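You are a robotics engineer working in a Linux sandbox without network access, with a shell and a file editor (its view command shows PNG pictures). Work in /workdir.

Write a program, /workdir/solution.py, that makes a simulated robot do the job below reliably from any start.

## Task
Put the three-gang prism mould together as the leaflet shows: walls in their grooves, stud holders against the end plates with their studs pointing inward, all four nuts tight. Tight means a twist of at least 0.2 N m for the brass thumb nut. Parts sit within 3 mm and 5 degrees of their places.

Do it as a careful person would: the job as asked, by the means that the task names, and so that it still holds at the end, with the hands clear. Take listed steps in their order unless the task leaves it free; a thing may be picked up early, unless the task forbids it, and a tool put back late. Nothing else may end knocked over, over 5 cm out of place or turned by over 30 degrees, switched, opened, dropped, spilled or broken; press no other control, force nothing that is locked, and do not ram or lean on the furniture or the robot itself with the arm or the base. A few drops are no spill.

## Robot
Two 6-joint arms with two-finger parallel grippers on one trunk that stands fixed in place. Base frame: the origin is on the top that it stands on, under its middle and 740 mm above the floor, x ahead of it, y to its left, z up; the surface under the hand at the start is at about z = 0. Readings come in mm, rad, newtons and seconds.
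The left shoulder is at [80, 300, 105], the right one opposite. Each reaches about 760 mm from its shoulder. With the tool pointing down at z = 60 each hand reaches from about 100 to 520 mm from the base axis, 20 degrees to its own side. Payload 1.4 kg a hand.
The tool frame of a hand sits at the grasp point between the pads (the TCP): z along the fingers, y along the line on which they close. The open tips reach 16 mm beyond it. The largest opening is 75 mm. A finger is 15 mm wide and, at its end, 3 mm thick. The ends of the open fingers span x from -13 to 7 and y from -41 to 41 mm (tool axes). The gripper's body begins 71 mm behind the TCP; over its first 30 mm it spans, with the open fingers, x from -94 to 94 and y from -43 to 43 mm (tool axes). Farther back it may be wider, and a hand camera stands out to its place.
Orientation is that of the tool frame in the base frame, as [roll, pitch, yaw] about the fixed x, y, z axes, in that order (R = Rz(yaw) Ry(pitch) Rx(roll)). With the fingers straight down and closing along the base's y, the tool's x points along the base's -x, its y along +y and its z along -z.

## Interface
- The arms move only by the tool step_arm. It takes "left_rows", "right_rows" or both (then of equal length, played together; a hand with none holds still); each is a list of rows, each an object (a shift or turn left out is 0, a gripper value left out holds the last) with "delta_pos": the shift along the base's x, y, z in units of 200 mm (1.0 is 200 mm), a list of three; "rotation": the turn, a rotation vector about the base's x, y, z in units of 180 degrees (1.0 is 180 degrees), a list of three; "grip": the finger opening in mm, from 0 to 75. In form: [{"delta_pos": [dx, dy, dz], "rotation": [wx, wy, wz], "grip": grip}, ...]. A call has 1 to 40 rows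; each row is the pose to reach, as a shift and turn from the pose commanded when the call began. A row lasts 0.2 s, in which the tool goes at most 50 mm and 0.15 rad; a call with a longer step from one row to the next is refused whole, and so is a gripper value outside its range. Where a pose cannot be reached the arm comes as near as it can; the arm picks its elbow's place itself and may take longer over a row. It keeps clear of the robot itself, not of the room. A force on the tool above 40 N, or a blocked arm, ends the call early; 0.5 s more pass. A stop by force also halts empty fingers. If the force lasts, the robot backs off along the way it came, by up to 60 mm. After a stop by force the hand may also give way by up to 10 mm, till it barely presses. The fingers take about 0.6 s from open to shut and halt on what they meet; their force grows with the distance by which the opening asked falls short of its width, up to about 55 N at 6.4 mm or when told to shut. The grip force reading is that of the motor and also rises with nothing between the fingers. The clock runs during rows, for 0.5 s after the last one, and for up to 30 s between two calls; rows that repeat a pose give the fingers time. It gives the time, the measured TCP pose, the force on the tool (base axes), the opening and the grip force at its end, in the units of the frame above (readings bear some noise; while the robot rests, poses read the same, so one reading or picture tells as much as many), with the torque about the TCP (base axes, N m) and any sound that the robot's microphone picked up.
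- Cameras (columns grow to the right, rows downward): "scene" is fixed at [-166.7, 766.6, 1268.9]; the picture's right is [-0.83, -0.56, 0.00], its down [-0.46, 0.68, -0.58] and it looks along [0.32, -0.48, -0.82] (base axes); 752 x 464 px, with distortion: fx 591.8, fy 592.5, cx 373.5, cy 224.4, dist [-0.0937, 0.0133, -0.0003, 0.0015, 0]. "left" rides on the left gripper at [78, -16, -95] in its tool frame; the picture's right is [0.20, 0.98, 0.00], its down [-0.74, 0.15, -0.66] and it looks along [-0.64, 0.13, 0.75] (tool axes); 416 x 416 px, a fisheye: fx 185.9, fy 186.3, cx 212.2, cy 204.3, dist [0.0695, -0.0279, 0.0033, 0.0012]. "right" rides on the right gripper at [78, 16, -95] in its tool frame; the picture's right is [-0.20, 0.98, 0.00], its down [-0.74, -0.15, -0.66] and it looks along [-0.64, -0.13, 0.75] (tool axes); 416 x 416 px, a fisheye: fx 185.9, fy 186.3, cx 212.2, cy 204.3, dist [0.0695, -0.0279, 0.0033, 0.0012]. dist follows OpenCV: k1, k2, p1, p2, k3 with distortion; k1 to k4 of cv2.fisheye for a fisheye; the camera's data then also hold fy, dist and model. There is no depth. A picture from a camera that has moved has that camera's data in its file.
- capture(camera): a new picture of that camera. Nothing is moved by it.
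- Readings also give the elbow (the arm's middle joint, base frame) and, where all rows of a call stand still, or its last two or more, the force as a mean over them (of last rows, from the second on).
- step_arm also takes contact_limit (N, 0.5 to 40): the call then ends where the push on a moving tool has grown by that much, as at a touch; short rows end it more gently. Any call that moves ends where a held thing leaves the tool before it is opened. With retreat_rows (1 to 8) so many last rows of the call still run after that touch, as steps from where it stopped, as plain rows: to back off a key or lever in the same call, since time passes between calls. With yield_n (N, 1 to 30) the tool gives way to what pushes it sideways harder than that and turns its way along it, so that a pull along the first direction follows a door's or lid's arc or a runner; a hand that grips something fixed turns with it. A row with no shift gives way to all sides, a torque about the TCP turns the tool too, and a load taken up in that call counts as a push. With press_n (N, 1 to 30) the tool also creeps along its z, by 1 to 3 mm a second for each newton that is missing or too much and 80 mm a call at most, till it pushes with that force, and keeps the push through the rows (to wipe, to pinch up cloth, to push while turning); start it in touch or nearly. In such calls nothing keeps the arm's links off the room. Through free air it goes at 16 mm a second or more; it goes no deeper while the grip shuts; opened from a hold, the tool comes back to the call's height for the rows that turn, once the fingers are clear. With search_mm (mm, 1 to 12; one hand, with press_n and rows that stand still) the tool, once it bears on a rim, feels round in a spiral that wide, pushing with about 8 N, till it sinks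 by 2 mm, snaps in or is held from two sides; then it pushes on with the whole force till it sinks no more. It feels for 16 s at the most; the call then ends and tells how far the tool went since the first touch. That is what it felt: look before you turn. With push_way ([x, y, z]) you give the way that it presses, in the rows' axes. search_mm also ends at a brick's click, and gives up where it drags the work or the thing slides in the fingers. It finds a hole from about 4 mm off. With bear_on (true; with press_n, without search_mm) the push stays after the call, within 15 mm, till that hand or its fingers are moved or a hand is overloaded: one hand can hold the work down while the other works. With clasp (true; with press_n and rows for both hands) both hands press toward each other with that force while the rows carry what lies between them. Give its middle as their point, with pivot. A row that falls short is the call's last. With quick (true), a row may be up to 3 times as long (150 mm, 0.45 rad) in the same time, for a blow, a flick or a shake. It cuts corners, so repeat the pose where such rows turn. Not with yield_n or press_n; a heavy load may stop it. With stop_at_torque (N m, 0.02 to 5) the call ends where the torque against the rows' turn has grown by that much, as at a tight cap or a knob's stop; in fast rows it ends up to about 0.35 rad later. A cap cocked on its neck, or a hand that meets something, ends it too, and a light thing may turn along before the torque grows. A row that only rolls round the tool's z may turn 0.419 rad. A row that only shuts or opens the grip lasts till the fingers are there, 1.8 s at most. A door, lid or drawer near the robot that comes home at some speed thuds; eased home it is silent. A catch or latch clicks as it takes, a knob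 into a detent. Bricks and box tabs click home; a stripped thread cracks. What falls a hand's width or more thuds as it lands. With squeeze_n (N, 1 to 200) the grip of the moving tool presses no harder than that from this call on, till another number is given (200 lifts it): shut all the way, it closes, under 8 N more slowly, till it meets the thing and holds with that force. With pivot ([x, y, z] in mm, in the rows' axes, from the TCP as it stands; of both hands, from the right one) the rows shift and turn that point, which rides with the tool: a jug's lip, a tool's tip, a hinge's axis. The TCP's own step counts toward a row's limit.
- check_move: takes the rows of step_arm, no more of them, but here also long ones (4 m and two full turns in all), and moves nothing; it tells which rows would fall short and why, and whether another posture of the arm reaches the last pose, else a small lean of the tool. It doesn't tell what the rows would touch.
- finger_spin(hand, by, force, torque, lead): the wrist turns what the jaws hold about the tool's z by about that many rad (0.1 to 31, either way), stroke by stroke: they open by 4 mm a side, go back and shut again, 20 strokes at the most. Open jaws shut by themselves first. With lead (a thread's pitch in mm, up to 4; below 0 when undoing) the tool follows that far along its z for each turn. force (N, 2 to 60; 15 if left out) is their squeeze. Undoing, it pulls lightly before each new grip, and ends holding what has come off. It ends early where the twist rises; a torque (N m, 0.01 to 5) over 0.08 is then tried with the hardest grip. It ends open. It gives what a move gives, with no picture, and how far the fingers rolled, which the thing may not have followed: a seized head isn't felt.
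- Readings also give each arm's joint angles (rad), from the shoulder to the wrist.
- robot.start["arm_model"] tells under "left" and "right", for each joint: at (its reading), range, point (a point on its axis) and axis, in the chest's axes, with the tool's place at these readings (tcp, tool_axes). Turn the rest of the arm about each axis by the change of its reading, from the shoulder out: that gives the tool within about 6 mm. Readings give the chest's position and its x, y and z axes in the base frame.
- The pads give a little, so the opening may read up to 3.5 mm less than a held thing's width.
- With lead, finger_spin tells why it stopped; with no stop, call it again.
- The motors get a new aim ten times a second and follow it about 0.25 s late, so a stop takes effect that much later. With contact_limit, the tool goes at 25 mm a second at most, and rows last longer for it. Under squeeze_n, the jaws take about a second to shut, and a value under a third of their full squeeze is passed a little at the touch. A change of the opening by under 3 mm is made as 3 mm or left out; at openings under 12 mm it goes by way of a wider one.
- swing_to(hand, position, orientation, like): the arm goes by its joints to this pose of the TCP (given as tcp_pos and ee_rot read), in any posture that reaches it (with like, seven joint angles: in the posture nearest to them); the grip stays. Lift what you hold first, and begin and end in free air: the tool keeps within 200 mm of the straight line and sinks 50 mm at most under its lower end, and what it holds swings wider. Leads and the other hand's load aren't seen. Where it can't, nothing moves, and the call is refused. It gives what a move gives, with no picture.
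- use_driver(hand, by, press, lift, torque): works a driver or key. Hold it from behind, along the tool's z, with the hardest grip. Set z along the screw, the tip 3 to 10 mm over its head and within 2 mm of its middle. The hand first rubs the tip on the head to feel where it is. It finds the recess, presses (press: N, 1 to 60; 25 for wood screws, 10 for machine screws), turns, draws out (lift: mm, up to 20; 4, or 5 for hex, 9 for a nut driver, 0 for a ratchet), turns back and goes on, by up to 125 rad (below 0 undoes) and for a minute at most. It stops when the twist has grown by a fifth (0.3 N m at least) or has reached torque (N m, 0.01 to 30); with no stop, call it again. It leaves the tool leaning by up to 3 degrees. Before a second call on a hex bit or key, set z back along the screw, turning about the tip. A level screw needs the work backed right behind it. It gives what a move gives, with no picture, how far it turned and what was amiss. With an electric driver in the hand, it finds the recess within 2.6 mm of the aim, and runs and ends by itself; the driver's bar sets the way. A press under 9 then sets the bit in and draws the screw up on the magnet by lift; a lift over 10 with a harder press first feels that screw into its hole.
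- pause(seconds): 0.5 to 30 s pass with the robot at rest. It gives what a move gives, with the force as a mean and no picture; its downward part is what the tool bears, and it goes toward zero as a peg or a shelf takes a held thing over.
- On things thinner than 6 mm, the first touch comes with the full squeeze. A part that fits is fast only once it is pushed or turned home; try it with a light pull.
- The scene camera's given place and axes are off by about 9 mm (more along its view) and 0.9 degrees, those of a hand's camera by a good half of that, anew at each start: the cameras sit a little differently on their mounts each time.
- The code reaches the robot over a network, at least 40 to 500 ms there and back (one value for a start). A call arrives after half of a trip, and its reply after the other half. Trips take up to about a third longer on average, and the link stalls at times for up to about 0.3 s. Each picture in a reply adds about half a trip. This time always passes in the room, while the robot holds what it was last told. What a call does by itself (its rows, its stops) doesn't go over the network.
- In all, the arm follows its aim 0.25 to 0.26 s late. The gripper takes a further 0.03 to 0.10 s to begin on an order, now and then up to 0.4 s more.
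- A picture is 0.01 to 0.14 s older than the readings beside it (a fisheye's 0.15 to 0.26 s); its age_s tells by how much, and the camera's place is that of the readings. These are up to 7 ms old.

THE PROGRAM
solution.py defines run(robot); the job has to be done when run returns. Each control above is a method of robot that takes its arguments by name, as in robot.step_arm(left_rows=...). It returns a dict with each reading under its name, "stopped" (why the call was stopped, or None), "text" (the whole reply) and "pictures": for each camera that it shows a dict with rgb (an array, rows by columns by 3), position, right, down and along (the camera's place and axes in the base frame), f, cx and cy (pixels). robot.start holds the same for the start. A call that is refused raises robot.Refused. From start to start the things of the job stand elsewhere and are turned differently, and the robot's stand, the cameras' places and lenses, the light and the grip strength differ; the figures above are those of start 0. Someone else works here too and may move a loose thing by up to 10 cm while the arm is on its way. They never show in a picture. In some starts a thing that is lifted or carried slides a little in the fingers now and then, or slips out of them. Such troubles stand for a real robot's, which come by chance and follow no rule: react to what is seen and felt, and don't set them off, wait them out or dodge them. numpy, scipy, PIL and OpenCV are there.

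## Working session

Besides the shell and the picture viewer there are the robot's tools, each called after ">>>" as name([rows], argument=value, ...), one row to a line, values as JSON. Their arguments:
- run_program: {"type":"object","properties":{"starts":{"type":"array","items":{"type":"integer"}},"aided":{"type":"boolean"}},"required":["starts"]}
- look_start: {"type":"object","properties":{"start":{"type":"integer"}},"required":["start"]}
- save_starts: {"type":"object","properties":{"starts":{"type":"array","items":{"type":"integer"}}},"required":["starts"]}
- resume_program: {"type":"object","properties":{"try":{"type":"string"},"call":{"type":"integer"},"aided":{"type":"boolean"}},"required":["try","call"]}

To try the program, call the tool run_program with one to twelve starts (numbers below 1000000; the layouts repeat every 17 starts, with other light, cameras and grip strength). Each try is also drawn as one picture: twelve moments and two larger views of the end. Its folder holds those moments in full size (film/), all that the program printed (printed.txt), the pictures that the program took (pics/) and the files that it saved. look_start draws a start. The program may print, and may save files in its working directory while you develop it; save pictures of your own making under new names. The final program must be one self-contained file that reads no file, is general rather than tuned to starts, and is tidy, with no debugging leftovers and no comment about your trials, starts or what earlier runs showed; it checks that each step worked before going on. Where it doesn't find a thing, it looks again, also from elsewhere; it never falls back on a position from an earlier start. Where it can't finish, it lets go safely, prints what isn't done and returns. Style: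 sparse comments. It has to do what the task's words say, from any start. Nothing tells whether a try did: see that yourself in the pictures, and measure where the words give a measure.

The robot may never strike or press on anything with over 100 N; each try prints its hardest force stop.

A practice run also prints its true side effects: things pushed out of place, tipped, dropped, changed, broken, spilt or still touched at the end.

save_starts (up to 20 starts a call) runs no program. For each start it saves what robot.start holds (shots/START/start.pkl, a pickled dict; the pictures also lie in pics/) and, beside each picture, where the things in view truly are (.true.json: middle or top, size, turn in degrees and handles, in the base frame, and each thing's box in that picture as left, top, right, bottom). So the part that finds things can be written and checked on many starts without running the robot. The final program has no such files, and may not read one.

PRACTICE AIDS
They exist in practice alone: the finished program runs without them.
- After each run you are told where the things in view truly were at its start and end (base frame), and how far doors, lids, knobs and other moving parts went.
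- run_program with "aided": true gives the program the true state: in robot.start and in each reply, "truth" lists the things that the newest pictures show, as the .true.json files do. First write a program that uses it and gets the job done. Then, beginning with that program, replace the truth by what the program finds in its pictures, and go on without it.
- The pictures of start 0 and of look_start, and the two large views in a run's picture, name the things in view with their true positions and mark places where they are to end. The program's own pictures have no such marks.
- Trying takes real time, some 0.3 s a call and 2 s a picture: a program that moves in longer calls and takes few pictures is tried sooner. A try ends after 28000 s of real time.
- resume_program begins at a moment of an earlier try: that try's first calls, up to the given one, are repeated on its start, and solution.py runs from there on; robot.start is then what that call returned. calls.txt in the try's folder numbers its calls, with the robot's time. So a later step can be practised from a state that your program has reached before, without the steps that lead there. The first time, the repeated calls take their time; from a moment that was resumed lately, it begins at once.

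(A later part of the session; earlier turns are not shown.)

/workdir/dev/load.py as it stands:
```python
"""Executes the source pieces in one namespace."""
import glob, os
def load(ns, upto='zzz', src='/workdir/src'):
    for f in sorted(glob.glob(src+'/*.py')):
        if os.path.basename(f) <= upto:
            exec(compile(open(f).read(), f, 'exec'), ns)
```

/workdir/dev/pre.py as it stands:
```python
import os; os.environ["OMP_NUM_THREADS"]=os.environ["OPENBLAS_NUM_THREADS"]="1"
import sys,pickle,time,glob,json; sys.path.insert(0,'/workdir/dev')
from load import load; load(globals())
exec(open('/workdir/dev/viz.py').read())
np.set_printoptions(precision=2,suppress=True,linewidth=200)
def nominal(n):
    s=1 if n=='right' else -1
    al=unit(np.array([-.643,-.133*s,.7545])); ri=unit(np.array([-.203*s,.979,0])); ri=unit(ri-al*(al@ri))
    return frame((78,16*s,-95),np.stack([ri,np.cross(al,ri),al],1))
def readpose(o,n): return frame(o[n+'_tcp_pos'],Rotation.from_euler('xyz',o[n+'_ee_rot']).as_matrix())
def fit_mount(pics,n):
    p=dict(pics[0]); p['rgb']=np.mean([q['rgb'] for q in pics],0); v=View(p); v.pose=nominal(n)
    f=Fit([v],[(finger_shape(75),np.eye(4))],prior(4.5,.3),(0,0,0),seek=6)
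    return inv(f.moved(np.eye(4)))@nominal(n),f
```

```bash
cd /workdir; cat src/f_bench.py src/g_handle.py; cat solution.py
```

```text
# ---------------------------------------------------------------- the bench: what stands where, and how to get about

class Trouble(Exception):
    """A step did not work out."""


class Part:
    def __init__(self, kind, pose):
        self.kind, self.pose, self.shape = kind, pose, SHAPES[kind]
        self.seat = None


POSTS = np.array([[(-45, -45, 0), (45, 45, 900)]] + [box for y in (-300, 300) for box in (
    [(20, y - 45, 0), (110, y + 45, 150)], [(22, y - 102, 0), (98, y + 102, 20)])], float)
ARM_SLACK = prior((2, 2, 1.5), 0.6)


class Bench:
    def __init__(self, robot):
        self.robot = robot
        self.arms = [Arm(robot, "left"), Arm(robot, "right")]
        self.parts = []
        self.base = None
        self.sightings = []
        self.rng = np.random.default_rng(0)

    def obstacles(self, *skip):
        return [(POSTS, np.eye(4))] + [(p.shape.boxes, p.pose) for p in self.parts if p not in skip]

    def scenery(self, *skip):
        return [(p.shape, p.pose) for p in self.parts if p not in skip]

    def mould(self):
        return [self.base] + [p for p in self.parts if p.seat is not None]

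    def balls(self, arm):
        balls = hand_balls(arm.name, arm.opening)
        if arm.part:
            held = part_balls(arm.part.kind, 0)
            balls = np.vstack([balls, np.c_[apply(arm.held, held[:, :3]), held[:, 3]]])
        return balls

    def raised(self, arm, q, height):
        """A posture with the tool straight above where it is, or else with the arm lifted from the shoulder."""
        T = arm.pose(q)
        rise = max(0.0, height - T[2, 3])
        up, room = arm.solve(shifted(T, Z * rise))
        return up if room > 0.05 else q + np.eye(6)[1] * rise / arm.chain.jacobian(q)[2, 1]

    def travel(self, arm, goal, speed=200.0):
        """Takes the hand to these joint readings on a way that keeps clear of everything."""
        for other in self.arms:
            if other is not arm and not other.parked:
                self.park(other)
        self.route(arm, goal, speed)

    def route(self, arm, goal, speed=200.0):
        start, balls, obstacles = arm.q, self.balls(arm), self.obstacles(arm.part)
        ways = [[start, goal]]
        for pull in (0, 0.5, 1):
            for height in (100, 130, 170) if pull == 0 else (130,):
                ups = [self.raised(arm, q, height) for q in (start, goal)]
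                pulled = [q + pull * (arm.home - q) * (0, 1, 1, 1, 0, 0) for q in ups]
                ways.append([start, ups[0]] + (pulled if pull else []) + [ups[1], goal])
        ends = room_for(balls, arm.pose(np.array([start, goal])), obstacles)
        best = (-np.inf, None)
        for way in ways:
            path = np.vstack([np.linspace(a, b, 2 + int(np.abs(b - a).max() / 0.04)) for a, b in zip(way, way[1:])])
            poses = arm.pose(path)
            away = [np.linalg.norm(apply(poses, balls[::9, :3]) - apply(poses[i], balls[::9, :3]), axis=-1).max(-1) for i in (0, -1)]
            need = np.minimum(18, np.minimum(*[end - 1.5 + 0.15 * d for end, d in zip(ends, away)]))
            spare = (room_for(balls, poses, obstacles) - need).min()
            best = max(best, (spare, way), key=lambda entry: entry[0])
            if spare > 0:
                break
        log("route", arm.name, len(best[1]), best[0])  # dbg
        if best[0] < -10:
            raise Trouble("no free way for the %s hand" % arm.name)
        arm.parked = False
        way = [q for q, before in zip(best[1][1:], best[1]) if np.abs(q - before).max() > 1e-3]
        for q in way:
            lead = FRICTION * np.sign(q - arm.q) * (np.abs(q - arm.q) > 0.002)
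            if not arm.glide(arm.aim_for(q) + lead, speed, rest=int(q is way[-1])):
                raise Trouble("the %s arm was stopped on its way" % arm.name)

    def park(self, arm):
        self.route(arm, arm.home)
        arm.parked = True

    def viewpoints(self, arm, target, distances, count=400, margin=25):
        """Random postures, clear of everything, in which the hand's camera has the target well in view."""
        rng, foot = self.rng, arm.chain.point[0]
        heading = np.arctan2(*(target - foot)[1::-1])
        R = (axis_turns(Z, heading) @ axis_turns(Y, rng.uniform(-0.75, 0.2, count)) @ axis_turns(X, rng.normal(0, 0.2, count))
             @ axis_turns(Z, rng.uniform(-1.8, 1.8, count)) @ DOWN)
        ray = unit(np.c_[rng.normal(0, 0.15, count), rng.uniform(-0.75, -0.2, count), np.ones(count)])
        sight = apply(arm.mount, ray * rng.uniform(*distances, (count, 1)))
        tools = np.tile(np.eye(4), (count, 1, 1))
        tools[:, :3, :3], tools[:, :3, 3] = R, target - (R @ sight[..., None])[..., 0]
        q, room = arm.solve(tools)
        good = np.flatnonzero(room > 0.12)
        if len(good):
            good = good[room_for(self.balls(arm), tools[good], self.obstacles(arm.part)) >= margin]
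        return q[good], tools[good]

    # ------------------------------------------------------------ calibration

    def find_mount(self, arm):
        """Where the camera sits on the hand, from the outline of the open fingers."""
        nominal = camera_mount(arm.name)
        view = View(self.robot.capture(camera=arm.name)["pictures"][arm.name])
        view.pose = nominal
        spread = joined(prior(3.5, 0.3), np.r_[6 * nominal[:3, 2], 0, 0, 0][:, None])
        for widen in (1, 2):
            fit = Fit([view], [(finger_shape(arm.width), np.eye(4))], spread * np.repeat((widen, 1), 3)[:, None], (0, 0, 0), seek=8)
            log("mount", arm.name, fit.nudge[:3], fit.support)  # dbg
            if fit.support > 0.85:
                arm.mount = inv(fit.moved(np.eye(4))) @ nominal
                return True
        return False

    def sight_base(self, arm, spread):
        view, tool = arm.look(), arm.pose()
        fit = Fit([view], [(self.base.shape, self.base.pose)], spread, tool[:3, 3], self.scenery(self.base), seek=5)
        show("calib", view, fit)  # dbg
        if fit.support > 0.7 and fit.seen > 50:
            slack = arm.chain.jacobian(arm.q) * (0.0015, 0.0015, 0.002, 0.004, 0.004, 0.004)
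            noise = 3 * np.linalg.inv(fit.info + np.linalg.inv(4 * spread @ spread.T)) + slack @ slack.T + prior(0.3, 0.1) ** 2
            self.sightings.append((arm, arm.q, inv(fit.moved(self.base.pose)) @ tool, np.linalg.inv(np.linalg.cholesky(noise))))
            self.adjust()

    def adjust(self):
        """The arms' errors and the base plate's place that best explain all sightings of the plate."""
        spread = np.r_[ERROR_SPREAD, ERROR_SPREAD, 30, 30, 0.1]
        mean = np.r_[ERROR_MEAN, ERROR_MEAN, self.base.pose[:2, 3], yaw_of(self.base.pose)]
        state = np.r_[self.arms[0].error, self.arms[1].error, mean[26:]]
        for _ in range(3):
            rows, misses = [np.diag(1 / spread)], [(mean - state) / spread]
            for arm, q, tool, whiten in self.sightings:
                T = self.base.pose @ tool
                miss = whiten @ gap(arm.pose(q), T)
                slope = np.zeros((6, 29))
                first = 13 * self.arms.index(arm)
                slope[:, first:first + 13] = arm.error_slope(q)
                slope[:, 26:] = -about(np.eye(6)[:, [0, 1, 5]], self.base.pose[:3, 3], T[:3, 3])
                trust = 1 / np.sqrt(1 + miss @ miss / 30) if len(self.sightings) > 3 else 1
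                rows.append(trust * whiten @ slope)
                misses.append(trust * miss)
            state = state + np.linalg.lstsq(np.vstack(rows) * spread, np.concatenate(misses), rcond=None)[0] * spread
            self.arms[0].error, self.arms[1].error = state[:13], state[13:26]
            self.base.pose = flat_pose(state[26], state[27], 0, state[28])
        log("adjust", np.array([np.linalg.norm(m) for m in misses[1:]]).round(1))  # dbg

    def calibrate(self, arm, wanted=8):
        """Looks at the base plate from postures that tell most about the arm's errors."""
        known = np.eye(13)
        for attempt in range(2 * wanted):
            done = sum(s[0] is arm for s in self.sightings)
            if done >= wanted:
                break
            postures = self.viewpoints(arm, self.base.pose[:3, 3], (190, 300), margin=29)[0][:60]
            if not len(postures):
                continue
            slopes = [np.linalg.solve(prior(1, 0.3), arm.error_slope(q)) * ERROR_SPREAD for q in postures]
            gain = [np.linalg.slogdet(known + s.T @ s)[1] - 0.3 * np.abs(q - arm.q).max() for q, s in zip(postures, slopes)]
            best = int(np.argmax(gain))
            known += slopes[best].T @ slopes[best]
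            self.travel(arm, postures[best])
            self.sight_base(arm, prior(10, 2.5) if done == 0 else prior(6, 1.8) if done < 3 else prior(3, 1))
        log("error", arm.name, arm.error[:10] * 1000, arm.error[10:], self.base.pose[:2, 3], yaw_of(self.base.pose) / DEG)  # dbg
        if sum(s[0] is arm for s in self.sightings) < wanted / 2:
            raise Trouble("the %s hand's camera does not make out the base plate" % arm.name)


# ---------------------------------------------------------------- taking hold and letting go

class Handler(Bench):
    def reach(self, arm, T, speed=80.0, tries=3, within=1.2, **options):
        """Brings the tool straight to a nearby pose, making up for friction."""
        goal = arm.solve(T)[0]
        lever = np.linalg.norm(arm.chain.jacobian(goal)[:3], axis=0) + 90
        way = arm.aim_for(arm.solve(np.array([blend(arm.pose(), T, t) for t in (0.25, 0.5, 0.75, 1)]))[0])
        lead = FRICTION * np.sign(goal - arm.q) * (np.abs(goal - arm.q) > 0.002)
        arm.glide(way + lead, speed, rest=1, **options)
        for _ in range(tries - 1):
            miss = goal - arm.q
            off = np.abs(miss) * lever > within
            if not off.any() or arm.reply["stopped"]:
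                break
            pushing = (arm.aim - arm.aim_for(arm.q)) * np.sign(miss) > 0.5 * FRICTION
            arm.play([np.where(off, np.where(pushing, arm.aim + miss, arm.aim_for(goal) + FRICTION * np.sign(miss)), arm.aim)] * 2)
        miss = gap(arm.pose(), T)
        log("reach", miss[:3], miss[3:] / DEG, ((arm.aim - arm.q) * 1000).round())  # dbg
        return miss

    def sight(self, arm, part, shift, turn):
        """A resting part's pose as this arm sees it, or None if it is not where it was thought to be."""
        view, centre = arm.look(), part.pose[:3, 3]
        spread = joined(about(ARM_SLACK, arm.pose()[:3, 3], centre), prior((shift, shift, 0), (0, 0, turn)))
        fit = Fit([view], [(part.shape, part.pose)], spread, centre, self.scenery(part), seek=4)
        show("sight " + part.kind, view, fit)  # dbg
        log("sight", part.kind, fit.nudge[:3], fit.nudge[3:] / DEG, fit.support, fit.seen)  # dbg
        if fit.support < 0.6 or fit.seen < 15:
            return None
        part.pose = nudged(part.pose, fit.nudge * (1, 1, 0, 0, 0, 1))
        return fit.moved(nudged(part.pose, -fit.nudge * (1, 1, 0, 0, 0, 1)))

    def pick(self, arm, part, grasp):
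        K = KINDS[part.kind]
        over = Z * (part.shape.boxes[:, 1, 2].max() - K.tips + 10)
        arm.grip(K.opening, 1)
        self.travel(arm, arm.solve(shifted(part.pose @ grasp, over + 12 * Z))[0])
        seen = self.sight(arm, part, 6, 3)
        self.reach(arm, shifted(seen @ grasp, over), tries=1)
        seen = self.sight(arm, part, 1.5, 1)
        self.reach(arm, seen @ grasp)
        seen = self.sight(arm, part, 1, 1)
        log("before closing", gap(arm.pose(), seen @ grasp)[:3])  # dbg
        arm.grip(0, 4)
        log("closed", arm.width, arm.reply[arm.name + "_grasp_force"])  # dbg
        arm.part, arm.held = part, inv(arm.pose()) @ seen
        arm.load = (K.mass, apply(arm.held, part.shape.boxes.mean((0, 1))))
        self.reach(arm, shifted(arm.pose(), 25 * Z), 50, tries=1)
        self.sight_held(arm, arm.look())

    def sight_held(self, arm, view):
        part, tool = arm.part, arm.pose()
        R = np.kron(np.eye(2), tool[:3, :3])
        fit = Fit([view], [(part.shape, tool @ arm.held)], R @ prior((2, 1.2, 2), (0.6, 1.5, 0.6)), tool[:3, 3])
        arm.held = inv(tool) @ fit.moved(tool @ arm.held)
        d = R.T @ fit.nudge  # dbg
        log("held", d[:3], d[3:] / DEG, fit.support, fit.seen, "at", arm.held[:3, 3])  # dbg
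        show("held " + part.kind, view, fit)  # dbg
        return fit

    def sight_mould(self, arm, view, last=None, slack=1.0):
        """The base plate's pose as this arm sees it."""
        tool = arm.pose()
        move = np.eye(4) if last is None else last @ inv(self.base.pose)
        held = [(arm.part.shape, tool @ arm.held)] if arm.part else []
        fit = Fit([view], [(p.shape, move @ p.pose) for p in self.mould()], slack * ARM_SLACK, tool[:3, 3],
                  self.scenery(arm.part, *self.mould()) + held)
        log("mould", fit.nudge[:3], fit.nudge[3:] / DEG, fit.support, fit.seen)  # dbg
        show("mould", view, fit)  # dbg
        return fit.moved(move @ self.base.pose)
exec(open('/workdir/dev/pre.py').read())
exec(open('/workdir/dev/hooks.py').read())

def rel(b, a, S, B):
    v = a.look(); b.sight_held(a, v); B2 = b.sight_mould(a, v, B, 1)
    d = gap(S, inv(B2) @ a.pose() @ a.held); log('REL', d[:3], d[3:] / DEG, a.force); return B2

def run(robot):
    b = resume(Handler, robot, '007_start0', 100); a = b.arms[0]; S = seats('end')[0]
    B = rel(b, a, S, None); B = rel(b, a, S, B)
    t0 = time.time()
    a.play([a.aim] * 2, press_n=8, search_mm=4, push_way=[0, 0, -1])
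    log(time.time() - t0, (a.aim - a.q) * 1000)
    B = rel(b, a, S, B)
    a.play([a.aim] * 2); log((a.aim - a.q) * 1000)
    B = rel(b, a, S, B)
```

```bash
cd /workdir; cat dev/pre.py dev/viz.py dev/hooks.py dev/sheet.py
```

```text
import os; os.environ["OMP_NUM_THREADS"]=os.environ["OPENBLAS_NUM_THREADS"]="1"
import sys,pickle,time,glob,json; sys.path.insert(0,'/workdir/dev')
from load import load; load(globals())
exec(open('/workdir/dev/viz.py').read())
np.set_printoptions(precision=2,suppress=True,linewidth=200)
def nominal(n):
    s=1 if n=='right' else -1
    al=unit(np.array([-.643,-.133*s,.7545])); ri=unit(np.array([-.203*s,.979,0])); ri=unit(ri-al*(al@ri))
    return frame((78,16*s,-95),np.stack([ri,np.cross(al,ri),al],1))
def readpose(o,n): return frame(o[n+'_tcp_pos'],Rotation.from_euler('xyz',o[n+'_ee_rot']).as_matrix())
def fit_mount(pics,n):
    p=dict(pics[0]); p['rgb']=np.mean([q['rgb'] for q in pics],0); v=View(p); v.pose=nominal(n)
    f=Fit([v],[(finger_shape(75),np.eye(4))],prior(4.5,.3),(0,0,0),seek=6)
    return inv(f.moved(np.eye(4)))@nominal(n),f
def up(rgb,S,gamma=0.8):
    im=(255*(rgb/255.)**gamma).astype(np.uint8)
    return cv2.resize(im,None,fx=S,fy=S,interpolation=cv2.INTER_CUBIC)[...,::-1].copy()
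def dots(im,uv,S,col,r=1):
    for p in uv: cv2.circle(im,(int(((p[0]+.5)*S-.5)*16),int(((p[1]+.5)*S-.5)*16)),int(r*16),col,-1,cv2.LINE_AA,4)
def draw_fit(im,f,S,k=0,r=1):
    if not f.seen: return
    n=[len(e.uv) for e in f.edges]; a=sum(n[:k]); e=f.edges[k]; h=f.hit[a:a+n[k]]
    dots(im,e.uv[h>.5],S,(0,255,0),r); dots(im,e.uv[h<=.5],S,(0,0,255),r)
def draw_parts(im,view,parts,S,col=(0,255,255),others=(),r=1):
    if parts: dots(im,Edges(view,parts,others,np.zeros(3)).uv,S,col,r)
def label(im,t,y=14): cv2.putText(im,str(t),(2,y),0,.45,(0,255,255),1,cv2.LINE_AA); return im
def tile(ims,cols,out):
    h=max(i.shape[0] for i in ims); w=max(i.shape[1] for i in ims)
    W=np.zeros((h*((len(ims)+cols-1)//cols),w*min(cols,len(ims)),3),np.uint8)
    for k,i in enumerate(ims): W[k//cols*h:k//cols*h+i.shape[0],k%cols*w:k%cols*w+i.shape[1]]=i
    cv2.imwrite(out,W)
KIND={'studded base plate':'base','grooved end plate':'end','mould wall':'wall','brass stud holder':'holder','blue clamp bar':'bar','brass thumb nut':'nut'}
def truth_parts(things):
    out=[]
    for t in things:
        k=KIND.get(t['name']); 
        if k is None: continue
        x,y,z=t['centre']; yaw=t['yaw']*DEG; z0=t['foot_top_z'][0]
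        if k in('bar','holder'): yaw-=np.pi/2
        if k=='end': yaw+=np.pi/2
        T=flat_pose(x,y,z0,yaw)
        if k=='holder': T=T@frame((0,-7.5,0))
        out.append((k,T,t))
    return out
def rectify(view,T,xr,yr,z,res,grid=5):
    xs=np.arange(*xr,res); ys=np.arange(*yr,res)[::-1]
    P=np.stack([*np.meshgrid(xs,ys),np.full((len(ys),len(xs)),z)],-1)
    uv=view.pixels(apply(T,P)).astype(np.float32)
    im=up(cv2.remap(view.rgb,uv,None,cv2.INTER_CUBIC),1)
    if grid:
        for x in np.arange(np.ceil(xr[0]/grid)*grid,xr[1],grid):
            for y in np.arange(np.ceil(yr[0]/grid)*grid,yr[1],grid):
                cv2.circle(im,(int(round((x-xs[0])/res)),int(round((ys[0]-y)/res))),1,(0,0,255) if x==0 or y==0 else (0,255,255),-1)
    return im
# development hooks: logging, annotated pictures, checkpoints
import os, pickle, time, re
cv2.setNumThreads(1)
np.set_printoptions(precision=2, suppress=True, linewidth=200, legacy='1.25')
DEV = dict(calls=0, t=0.0, n=0, t0=time.time(), trace=[])
def fmt(a): return '%.2f' % a if isinstance(a, (float, np.floating)) else str(a)
def log(*a):
    with open('log.txt', 'a') as f: print('[%d %.0fs]' % (DEV['calls'], DEV['t']), *map(fmt, a), file=f)
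def pack(view):
    d = {k: v for k, v in vars(view).items() if k not in ('image', 'fields', 'rgb', 'mask', 'clear', 'cache')}
    d['rgb'] = cv2.imencode('.png', view.rgb)[1]; d['mask'] = cv2.imencode('.png', view.mask)[1]; d['clear'] = cv2.imencode('.png', view.clear)[1]; return d
def unpack(d):
    v = View.__new__(View); vars(v).update(d); v.rgb = cv2.imdecode(d['rgb'], 1); v.mask = cv2.imdecode(d['mask'], 0); v.clear = cv2.imdecode(d['clear'], 0)
    v.image = v.rgb.astype(np.float32); v.fields = {}; v.cache = {}; return v
def show(tag, view, *fits, parts=(), **extra):
    os.makedirs('dbg', exist_ok=True); DEV['n'] += 1
    name = 'dbg/%04d_%s' % (DEV['calls'], tag.replace(' ', '_'))
    while os.path.exists(name + '.jpg'): name += '+'
    im = up(view.rgb, 2)
    for f in fits:
        for k, e in enumerate(f.edges):
            if e.view is view: draw_fit(im, f, 2, k)
    draw_parts(im, view, list(parts), 2)
    label(im, name[4:] + ' ' + ' '.join('%.2f/%d' % (f.support, f.seen) for f in fits))
    cv2.imwrite(name + '.jpg', im, [cv2.IMWRITE_JPEG_QUALITY, 88])
    pickle.dump(dict(view=pack(view), fits=[dict(f.args, nudge=f.nudge) for f in fits], **extra), open(name + '.pkl', 'wb'))
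_fit_init = Fit.__init__
def _init(self, views, parts, spread, pivot, others=(), **kw):
    _fit_init(self, views, parts, spread, pivot, others, **kw)
    name = lambda s: next((k for k, v in SHAPES.items() if v is s), None)
    self.args = dict(parts=[(name(s), T) for s, T in parts], spread=spread, pivot=pivot, others=[(name(s), T) for s, T in others], kw=kw)
Fit.__init__ = _init
class Spy:
    def __init__(s, robot): s._r = robot; s.start = robot.start; s.Refused = robot.Refused
    def __getattr__(s, k):
        f = getattr(s._r, k)
        def call(**kw):
            o = f(**kw); DEV['calls'] += 1; DEV['t'] = o.get('t', DEV['t'])
            if o.get('truth'): DEV['truth'] = o['truth']
            if o.get('stopped'): log('STOPPED', o['stopped'])
            extra = [l for l in o.get('text', '').split('\n') if l and not re.match(r'(t:|left_|right_|chest |left joints|right joints|truth|picture|\[image)', l)]
            if extra and k != 'capture': log('TEXT', ' | '.join(extra)[:600])
            return o
        return call
def checkpoint(job):
    r = job.robot; job.robot = None
    for a in job.arms: a.robot = None
    import copy
    state = dict(calls=DEV['calls'], arms=[{k: v for k, v in vars(a).items() if k not in ('chain', 'part', 'reply')} for a in job.arms],
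                 holds=[job.parts.index(a.part) if a.part else None for a in job.arms],
                 parts=[{k: v for k, v in vars(p).items() if k != 'shape'} for p in job.parts],
                 model=DEV['model'], rest={k: v for k, v in vars(job).items() if k not in ('robot', 'arms', 'parts', 'base', 'sightings', 'views')})
    os.makedirs('ckpt', exist_ok=True); pickle.dump(state, open('ckpt/%d.pkl' % DEV['calls'], 'wb'))
    job.robot = r
    for a in job.arms: a.robot = r
    log('CHECKPOINT', DEV['calls'])
def restore(cls, robot, path):
    st = pickle.load(open(path, 'rb')); robot.start = dict(robot.start, **st['model']); DEV['model'] = st['model']
    job = cls(robot); DEV['calls'] = st['calls']; vars(job).update(st['rest'])
    for d in st['parts']:
        p = Part(d['kind'], d['pose']); vars(p).update(d); job.parts.append(p)
    job.base = [p for p in job.parts if p.kind == 'base'][0]
    for a, d, h in zip(job.arms, st['arms'], st['holds']):
        vars(a).update(d); a.robot = robot; a.part = None if h is None else job.parts[h]
    return job
def remember(robot): DEV['model'] = {k: v for k, v in robot.start.items() if k not in ('pictures', 'truth', 'text')}
def truth_world(job, things):
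    for k, T, t in truth_parts(things):
        if k == 'base' and T[1, 0] < 0: T = T @ frame(turn=Z * np.pi)
        job.parts.append(Part(k, T))
    job.base = [p for p in job.parts if p.kind == 'base'][0]
    job.parts.append(Part('leaflet', job.base.pose @ frame((0, -125, 0), Z * np.pi) @ frame(turn=X * 60 * DEG) @ frame((0, 150, 0))))

def resume(cls, robot, run, call):
    b = restore(cls, Spy(robot), '/workdir/runs/%s/ckpt/%d.pkl' % (run, call))
    for a in b.arms: a.note(robot.start)
    return b
def refit(path, k=0, **kw):
    d = pickle.load(open(path, 'rb')); v = unpack(d['view']); f = d['fits'][k]; S = lambda l: [(SHAPES[n], T) for n, T in l]
    return v, Fit([v], S(f['parts']), f['spread'], f['pivot'], S(f['others']), **dict(f['kw'], **kw)), d
import sys,glob,cv2,numpy as np
# usage: sheet.py run cols scale pattern...   (crop with CROP=y0,y1,x0,x1)
import os
run,cols,sc=sys.argv[1],int(sys.argv[2]),float(sys.argv[3]); fs=[]
for p in sys.argv[4:]: fs+=sorted(glob.glob(f'/workdir/runs/{run}/dbg/{p}*.jpg'))
y0,y1,x0,x1=map(int,os.environ.get('CROP','0,600,0,832').split(','))
ims=[]
for f in fs:
    im=cv2.imread(f); t=im[:18,:420].copy(); im=im[y0:y1,x0:x1].copy(); im[:18,:min(420,im.shape[1])]=t[:,:im.shape[1]]; ims.append(cv2.resize(im,None,fx=sc,fy=sc,interpolation=cv2.INTER_AREA if sc<1 else cv2.INTER_CUBIC))
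h=max(i.shape[0] for i in ims); w=max(i.shape[1] for i in ims)
W=np.zeros((h*((len(ims)+cols-1)//cols),w*min(cols,len(ims)),3),np.uint8)
for k,i in enumerate(ims): W[k//cols*h:k//cols*h+i.shape[0],k%cols*w:k%cols*w+i.shape[1]]=i
cv2.imwrite('/workdir/tmp/a.png',W); print(len(ims))
```

View /workdir/start0/pics/000_scene.png

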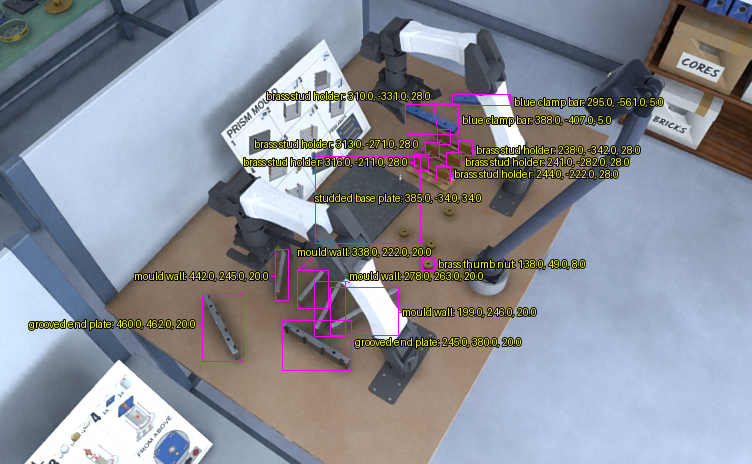

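```bash
cd /workdir; ls runs runs/007_start0 runs/007_start0/dbg runs/008_start0/dbg shots/0 shots/0/pics; cat dev/exp.py; cat runs/007_start0/log.txt | cut -c1-220; python3 - <<'E'
import json,glob
for f in glob.glob('/workdir/shots/0/pics/*scene*.true.json'): print(json.dumps(json.load(open(f)))[:3500])
E
```

```text
runs:
002_start12
003_start0
004_start0
004_start2
004_start5
004_start8
005_start5
006_start0
006_start8
007_start0
008_start0

runs/007_start0:
calls.txt
ckpt
dbg
film
film.png
log.txt
pics
printed.txt
solution.py

runs/007_start0/dbg:
0064_sight_end.jpg
0064_sight_end.pkl
0066_sight_end.jpg
0066_sight_end.pkl
0068_sight_end.jpg
0068_sight_end.pkl
0071_held_end.jpg
0071_held_end.pkl
0076_held_end.jpg
0076_held_end.pkl
0076_mould.jpg
0076_mould.pkl
0078_held_end.jpg
0078_held_end.pkl
0078_mould.jpg
0078_mould.pkl
0080_held_end.jpg
0080_held_end.pkl
0080_mould.jpg
0080_mould.pkl
0082_held_end.jpg
0082_held_end.pkl
0082_mould.jpg
0082_mould.pkl
0084_held_end.jpg
0084_held_end.pkl
0084_mould.jpg
0084_mould.pkl
0086_held_end.jpg
0086_held_end.pkl
0086_mould.jpg
0086_mould.pkl
0088_held_end.jpg
0088_held_end.pkl
0088_mould.jpg
0088_mould.pkl
0090_held_end.jpg
0090_held_end.pkl
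0090_mould.jpg
0090_mould.pkl
0092_held_end.jpg
0092_held_end.pkl
0092_mould.jpg
0092_mould.pkl
0094_held_end.jpg
0094_held_end.pkl
0094_mould.jpg
0094_mould.pkl
0096_held_end.jpg
0096_held_end.pkl
0096_mould.jpg
0096_mould.pkl
0098_held_end.jpg
0098_held_end.pkl
0098_mould.jpg
0098_mould.pkl
0100_held_end.jpg
0100_held_end.pkl
0100_mould.jpg
0100_mould.pkl

runs/008_start0/dbg:
0101_held_end.jpg
0101_held_end.pkl
0101_mould.jpg
0101_mould.pkl
0102_held_end.jpg
0102_held_end.pkl
0102_mould.jpg
0102_mould.pkl
0104_held_end.jpg
0104_held_end.pkl
0104_mould.jpg
0104_mould.pkl
0106_held_end.jpg
0106_held_end.pkl
0106_mould.jpg
0106_mould.pkl

shots/0:
pics
start.pkl

shots/0/pics:
000_left.json
000_left.png
000_left.true.json
000_right.json
000_right.png
000_right.true.json
000_scene.json
000_scene.png
000_scene.true.json
# helpers for experiments (executed in the namespace of the source pieces)
import pickle, time
np.set_printoptions(precision=2, suppress=True, linewidth=200)
DOWN = np.diag([-1., 1, -1])
LOG = []
class XArm:
    def __init__(s, robot, name):
        s.r, s.n = robot, name
        s.chain = Chain(robot.start['arm_model'][name], frame((0, 0, 105)))
        s.take(robot.start); s.cmd = s.read.copy()
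    def take(s, o):
        s.o = o
        s.read = frame(o[s.n+'_tcp_pos'], Rotation.from_euler('xyz', o[s.n+'_ee_rot']).as_matrix())
        s.q = s.chain.inverse(s.read)[0]
    def rows(s, poses, grip=None, **kw):
        for i in range(0, len(poses), 20):
            rows = []
            for P in poses[i:i+20]:
                d = gap(s.cmd, P); r = dict(delta_pos=list(d[:3]/200), rotation=list(d[3:]/np.pi))
                if grip is not None: r['grip'] = grip
                rows.append(r)
            o = s.r.step_arm(**{s.n+'_rows': rows}, **kw)
            s.cmd = poses[i:i+20][-1]; s.take(o)
            LOG.append(dict(kind='go', arm=s.n, cmd=s.cmd, o={k: v for k, v in o.items() if k != 'pictures'}))
            if o['stopped']: print('STOPPED', o['stopped']); break
        return o
    def joint(s, T, grip=None):
        q0, q1 = s.chain.inverse(s.cmd)[0], s.chain.inverse(T)[0]
        n = 1
        while True:
            P = s.chain.forward(np.linspace(q0, q1, n+1))
            g = np.array([gap(a, b) for a, b in zip(P, P[1:])])
            if np.linalg.norm(g[:, :3], axis=1).max() < 40 and np.linalg.norm(g[:, 3:], axis=1).max() < 0.14: break
            n += 1
        return s.rows(list(P[1:]), grip)
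    def line(s, T, grip=None, step=30, **kw):
        d = gap(s.cmd, T); n = int(max(1, np.ceil(np.linalg.norm(d[:3])/step), np.ceil(np.linalg.norm(d[3:])/0.12)))
        return s.rows([blend(s.cmd, T, (i+1)/n) for i in range(n)], grip, **kw)
    def cap(s, cam=None, tag=''):
        o = s.r.capture(camera=cam or s.n)
        LOG.append(dict(kind='cap', arm=s.n, cam=cam or s.n, cmd=s.cmd, o=s.o, pic=o['pictures'][cam or s.n], tag=tag, truth=o.get('truth')))
        return o['pictures'][cam or s.n]
def save_log(robot):
    pickle.dump(dict(start=robot.start, log=LOG), open('log.pkl', 'wb'))
[61 0s] 1.52 left [460. 462.   0.] [-0.1   0.   -0.99]
[62 88s] route left 2 7.46
[64 91s] sight end [-11.73   1.66  -3.27] [ 0.47  0.09 -0.56] 0.88 156.56
[65 93s] reach [ 1.29 -0.31  2.41] [-0.18 -0.37 -0.01] [ -6. -12.   1.  -2.   2.  -7.]
[66 93s] sight end [-0.8   2.18 -2.95] [0.16 0.04 0.22] 0.81 155.91
[67 95s] reach [ 0.39 -0.04  0.15] [-0.05 -0.17 -0.01] [-6. 10. 11. -9. -9. -7.]
[68 95s] sight end [ 0.36 -0.13 -3.98] [ 0.14 -0.26 -0.07] 0.80 162.92
[68 95s] before closing [ 0.6  -0.15 -0.88]
[69 97s] closed 13.90 55.00
[70 99s] reach [-2.06 -0.15  2.96] [-0.15 -0.08  0.05] [ -2. -57. -26.  13.   9.  -2.]
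[71 99s] held [ 0.18 -0.19 -0.16] [-0.01 -0.28  0.09] 0.73 95.78 at [ 1.58  0.09 27.19]
[71 99s] force [-0.7 -0.2 -8.7] [ -2.49 -56.58 -26.38  13.21   8.71  -2.34] [ 0.    2.84  1.72 -0.01 -0.12  0.01]
[72 101s] route left 4 1.50
[75 108s] force [ 6.1 -2.6 -5. ] [  0.94 -56.51  -0.92  -6.12  -6.42   8.46] [ 0.    2.76  1.71  0.    0.1  -0.01]
[76 108s] held [-0.07  0.01  2.23] [ 0.2  -0.83  0.04] 0.85 96.32 at [ 1.11  0.   29.45]
[76 108s] mould [-1.61  0.86 -1.7 ] [ 0.32  0.65 -0.13] 0.93 121.47
[76 108s] CHECKPOINT 76
[77 110s] reach [-1.71  1.09 -0.22] [ 0.49  0.57 -0.15] [  1. -17. -38.  27. -17.  -1.]
[77 110s] force [-2.6  1.9 -7.9] [  0.9  -17.34 -37.64  26.55 -16.78  -0.94] [ 0.    2.74  1.68 -0.02  0.11 -0.01] [ 606.39  624.    996.15 1387.92 1609.75  495.12]
[78 110s] held [ 0.14  0.   -0.24] [-0.    0.47 -0.03] 0.87 97.32 at [ 1.49  0.01 29.19]
[78 110s] mould [-0.4   0.08 -0.23] [-0.    0.15  0.09] 0.97 130.08
[78 110s] REL [-0.8  -1.25 80.71] [-0.29  0.42  0.09]
[79 113s] reach [-2.74  1.59  2.91] [ 0.16  0.19 -0.19] [  1. -54.  -7.   8. -11.  -1.]
[79 113s] force [ 5.2 -3.7 -5.4] [  0.92 -53.95  -7.49   7.71 -10.85  -1.45] [ 0.    2.75  1.68 -0.04  0.11 -0.01] [ 606.38  626.46 1072.97 1317.19 1610.82  495.63]
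[80 113s] held [-0.02  0.06  0.55] [ 0.16 -0.2   0.06] 0.81 96.76 at [ 0.98 -0.02 30.  ]
[80 113s] mould [0.16 0.13 0.07] [-0.03  0.01  0.1 ] 0.90 121.35
[80 113s] REL [-1.27 -2.29 59.52] [-0.41  0.26  0.01]
[81 115s] reach [-2.35  1.01 -0.95] [0.4  0.56 0.24] [  1. -22. -27.  20. -11.  -1.]
[81 115s] force [-2.3 -0.4 -7.1] [  0.94 -22.14 -26.94  19.98 -10.61  -1.  ] [ 0.    2.74  1.67 -0.03  0.11 -0.01] [ 606.35  628.81  985.45 1394.49 1610.57  488.17]
[82 115s] held [ 0.59 -0.05 -0.72] [-0.04  0.67 -0.05] 0.84 98.69 at [ 2.04 -0.03 28.72]
[82 115s] mould [-0.46  0.11 -0.27] [ 0.1   0.13 -0.01] 0.92 129.15
[82 115s] REL [-0.73 -1.32 81.91] [-0.07  0.39 -0.18]
[83 117s] reach [-2.14  1.01  2.66] [ 0.16  0.07 -0.08] [  2. -52. -10.   7. -10.   8.]
[83 117s] force [ 4.5 -4.  -4.6] [  1.56 -52.09  -9.81   6.52  -9.58   8.06] [ 0.    2.74  1.68 -0.04  0.11 -0.01] [ 605.73  624.6  1075.3  1318.38 1609.54  493.12]
[84 117s] held [ 0.55 -0.06 -0.58] [0.01 0.61 0.01] 0.81 98.78 at [ 1.97 -0.07 28.85]
[84 117s] mould [-0.02 -0.03  0.22] [-0.11 -0.04  0.14] 0.94 121.95
[84 117s] REL [-0.59 -0.65 60.66] [ 0.57  0.06 -0.08]
[85 119s] reach [-2.12  1.35 -0.79] [ 0.48  0.52 -0.23] [  1. -21. -29.  21. -10.   5.]
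[85 119s] force [-4.8  2.4 -8.7] [  1.14 -21.18 -29.25  20.94  -9.71   4.96] [ 0.    2.74  1.68 -0.02  0.12 -0.01] [ 605.8   626.35  989.18 1391.72 1608.44  498.46]
[86 119s] held [ 0.59 -0.06 -0.71] [-0.02  0.66 -0.04] 0.81 98.88 at [ 2.04 -0.05 28.72]
[86 119s] mould [-0.29  0.41 -0.52] [ 0.11  0.2  -0.03] 0.97 130.03
[86 119s] REL [-1.63 -1.08 82.  ] [-0.12  0.51  0.3 ]
[87 122s] reach [-2.12  1.82  2.25] [0.18 0.25 0.08] [ -1. -51.  -9.   8. -11.  -5.]
[87 122s] force [ 4.7 -3.8 -4.5] [ -0.77 -51.4   -8.98   7.51 -11.19  -5.38] [ 0.    2.75  1.69 -0.03  0.11 -0.01] [ 607.7   622.43 1075.84 1315.6  1609.92  494.8 ]
[88 122s] held [ 1.08 -0.11  3.68] [-0.19 -0.82  0.01] 0.91 92.72 at [ 1.77 -0.01 33.13]
[88 122s] mould [-0.02  0.18 -0.08] [ 0.04  0.08 -0.17] 0.93 123.77
[88 122s] REL [-1.74 -1.49 57.13] [-1.17 -0.01  0.09]
[89 124s] reach [-1.8   1.23 -0.87] [0.5  0.63 0.  ] [  0. -18. -35.  25. -10.   1.]
[89 124s] force [-3.8  2.7 -8.8] [  0.4  -17.6  -34.57  24.56 -10.22   1.33] [ 0.    2.74  1.68 -0.02  0.11 -0.01] [ 606.53  622.77  994.5  1388.11 1608.95  495.09]
[90 124s] held [ 1.09 -0.09  3.72] [-0.17 -0.89 -0.  ] 0.86 92.68 at [ 1.74  0.   33.18]
[90 124s] mould [-0.51  0.32 -0.41] [ 0.08  0.17 -0.11] 0.95 129.95
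[90 124s] REL [-1.41 -1.71 77.56] [-1.74  0.33  0.13]
[91 126s] reach [-1.94  1.06  2.38] [ 0.05  0.04 -0.05] [  1. -53.  -7.   3. -11.   1.]
[91 126s] force [ 3.  -2.7 -5.6] [  0.64 -53.49  -6.56   2.68 -11.12   0.76] [ 0.    2.74  1.68 -0.04  0.11 -0.01] [ 606.29  624.52 1073.43 1320.43 1609.85  495.66]
[92 126s] held [ 1.04 -0.11  3.41] [-0.22 -0.5  -0.03] 0.89 93.92 at [ 1.89  0.01 32.87]
[92 126s] mould [-0.03  0.19 -0.24] [ 0.09  0.04 -0.02] 0.93 120.94
[92 126s] REL [-0.97 -0.96 57.41] [-0.59 -0.1   0.12]
[93 128s] reach [-1.71  0.95 -0.51] [ 0.38  0.53 -0.01] [  1. -19. -33.  22. -11.   1.]
[93 128s] force [-3.8  3.3 -9.6] [  0.54 -19.36 -33.35  22.39 -11.01   1.3 ] [ 0.    2.74  1.68 -0.02  0.11 -0.01] [ 606.39  624.53  993.28 1390.27 1609.75  495.12]
[94 128s] held [ 1.06 -0.15  3.42] [-0.25 -0.65  0.  ] 0.87 92.99 at [ 1.84 -0.02 32.87]
[94 128s] mould [-0.42  0.39 -0.53] [ 0.19  0.21 -0.1 ] 0.97 129.96
[94 128s] REL [-1.23 -1.36 77.62] [-1.43  0.24  0.13]
[95 130s] reach [-2.53  1.35  2.32] [ 0.11  0.15 -0.04] [  1. -54.  -5.   4. -11.   1.]
[95 130s] force [ 5.5 -3.7 -4.4] [  0.82 -54.17  -4.98   4.02 -11.17   1.08] [ 0.    2.75  1.68 -0.04  0.11 -0.01] [ 606.11  625.2  1071.84 1319.08 1609.9   495.35]
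[96 130s] held [ 0.43 -0.03  4.53] [ 0.05 -1.35  0.11] 0.88 93.54 at [ 0.85 -0.04 34.  ]
[96 130s] mould [ 0.58  0.08 -0.09] [ 0.01 -0.04 -0.05] 0.92 121.01
[96 130s] REL [-1.19 -2.1  56.28] [-1.47  0.14 -0.02]
[97 132s] reach [-2.53  1.55  0.1 ] [ 0.38  0.53 -0.01] [  0. -24. -28.  22. -11.   1.]
[97 132s] force [-4.5  2.2 -8.3] [  0.46 -24.17 -27.96  21.8  -11.02   1.22] [ 0.    2.74  1.68 -0.02  0.11 -0.01] [ 606.48  629.33  987.89 1390.86 1609.76  495.2 ]
[98 132s] held [ 1.07 -0.12  3.34] [-0.19 -0.49  0.01] 0.86 93.11 at [ 1.92 -0.02 32.79]
[98 132s] mould [-0.24  0.08 -0.62] [ 0.19  0.14 -0.12] 0.92 129.53
[98 132s] REL [-1.46 -1.89 77.16] [-1.21  0.31  0.14]
[99 135s] reach [-2.53  1.55  2.13] [ 0.17  0.14 -0.04] [  1. -54.  -4.   4. -10.   1.]
[99 135s] force [ 8.2 -5.5 -3.6] [  0.78 -54.28  -4.04   3.67 -10.3    1.05] [ 0.    2.75  1.68 -0.04  0.11 -0.01] [ 606.15  625.31 1070.9  1319.44 1609.03  495.37]
[100 135s] held [ 1.13 -0.07  3.82] [-0.08 -0.96  0.06] 0.90 93.40 at [ 1.74 -0.03 33.28]
[100 135s] mould [ 0.18 -0.08  0.12] [-0.02 -0.04 -0.03] 0.93 120.10
[100 135s] REL [-1.19 -1.56 56.92] [-1.07  0.05  0.02]
[100 135s] CHECKPOINT 100
{"time_s": 0.0, "things": [{"name": "studded base plate", "centre": [385.0, -34.0, 34.0], "size": [250.0, 200.0, 68.0], "yaw": -96.0, "tilt": 0, "foot_top_z": [0.0, 68.0], "box": [315, 156, 420, 243]}, {"name": "grooved end plate", "centre": [460.0, 462.0, 20.0], "size": [14.0, 176.0, 40.0], "yaw": 65.0, "tilt": 0, "foot_top_z": [0.0, 40.0], "box": [202, 293, 241, 361]}, {"name": "grooved end plate", "centre": [245.0, 380.0, 20.0], "size": [14.0, 176.0, 40.0], "yaw": -90.0, "tilt": 0, "foot_top_z": [0.0, 40.0], "box": [282, 320, 351, 370]}, {"name": "mould wall", "centre": [199.0, 246.0, 20.0], "size": [183.0, 10.0, 40.0], "yaw":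 -115.0, "tilt": 0, "foot_top_z": [0.0, 40.0], "box": [330, 287, 398, 335]}, {"name": "mould wall", "centre": [278.0, 263.0, 20.0], "size": [183.0, 10.0, 40.0], "yaw": -80.0, "tilt": 0, "foot_top_z": [0.0, 40.0], "box": [314, 281, 345, 336]}, {"name": "mould wall", "centre": [338.0, 222.0, 20.0], "size": [183.0, 10.0, 40.0], "yaw": -91.0, "tilt": 0, "foot_top_z": [0.0, 40.0], "box": [297, 270, 328, 308]}, {"name": "mould wall", "centre": [442.0, 245.0, 20.0], "size": [183.0, 10.0, 40.0], "yaw": 120.0, "tilt": 0, "foot_top_z": [0.0, 40.0], "box": [275, 249, 288, 300]}, {"name": "brass stud holder", "centre": [244.0, -222.0, 28.0], "size": [23.0, 39.0, 39.0], "yaw": -93.0, "tilt": 0, "foot_top_z": [8.0, 47.0], "box": [436, 166, 450, 181]}, {"name": "brass stud holder", "centre": [241.0, -282.0, 28.0], "size": [23.0, 39.0, 39.0], "yaw": -93.0, "tilt": 0, "foot_top_z": [8.0, 47.0], "box": [446, 152, 461, 167]}, {"name": "brass stud holder", "centre": [238.0, -342.0, 28.0], "size": [23.0, 39.0, 39.0], "yaw": -93.0, "tilt": 0, "foot_top_z": [8.0, 47.0], "box": [458, 140, 472, 155]}, {"name": "brass stud holder", "centre": [316.0, -211.0, 28.0], "size": [23.0, 39.0, 39.0], "yaw": 87.0, "tilt": 0, "foot_top_z": [8.0, 47.0], "box": [414, 154, 428, 170]}, {"name": "brass stud holder", "centre": [313.0, -271.0, 28.0], "size": [23.0, 39.0, 39.0], "yaw": 87.0, "tilt": 0, "foot_top_z": [8.0, 47.0], "box": [425, 142, 439, 157]}, {"name": "brass stud holder", "centre": [310.0, -331.0, 28.0], "size": [23.0, 39.0, 39.0], "yaw": 87.0, "tilt": 0, "foot_top_z": [8.0, 47.0], "box": [437, 129, 450, 144]}, {"name": "blue clamp bar", "centre": [388.0, -407.0, 5.0], "size": [30.0, 176.0, 10.0], "yaw": -91.0, "tilt": 0, "foot_top_z": [0.0, 10.0], "box": [405, 104, 458, 134]}, {"name": "blue clamp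 bar", "centre": [295.0, -561.0, 5.0], "size": [30.0, 176.0, 10.0], "yaw": 117.0, "tilt": 0, "foot_top_z": [0.0, 10.0], "box": [452, 94, 510, 105]}, {"name": "brass thumb nut", "centre": [138.0, 49.0, 8.0], "size": [26.0, 26.0, 16.0], "yaw": 83.0, "tilt": 0, "foot_top_z": [0.0, 16.0], "box": [422, 258, 434, 270]}]}
```

```bash
cd /workdir; python3 dev/sheet.py 007_start0 2 1 0064 0068 0100; ls tmp | head -50
```

```text
4
a.png
b.png
c.png
cal.pkl
cal.py
cal2.py
cal3.py
f.py
fing.pkl
fing.py
fing2.py
g.py
k.py
k2.py
leaf.py
leaf2.py
leaf3.py
ov.py
reach.py
scenes.pkl
scenes0.png
scenes1.png
scenes2.png
t1.py
t2.py
t3.py
v.py
```

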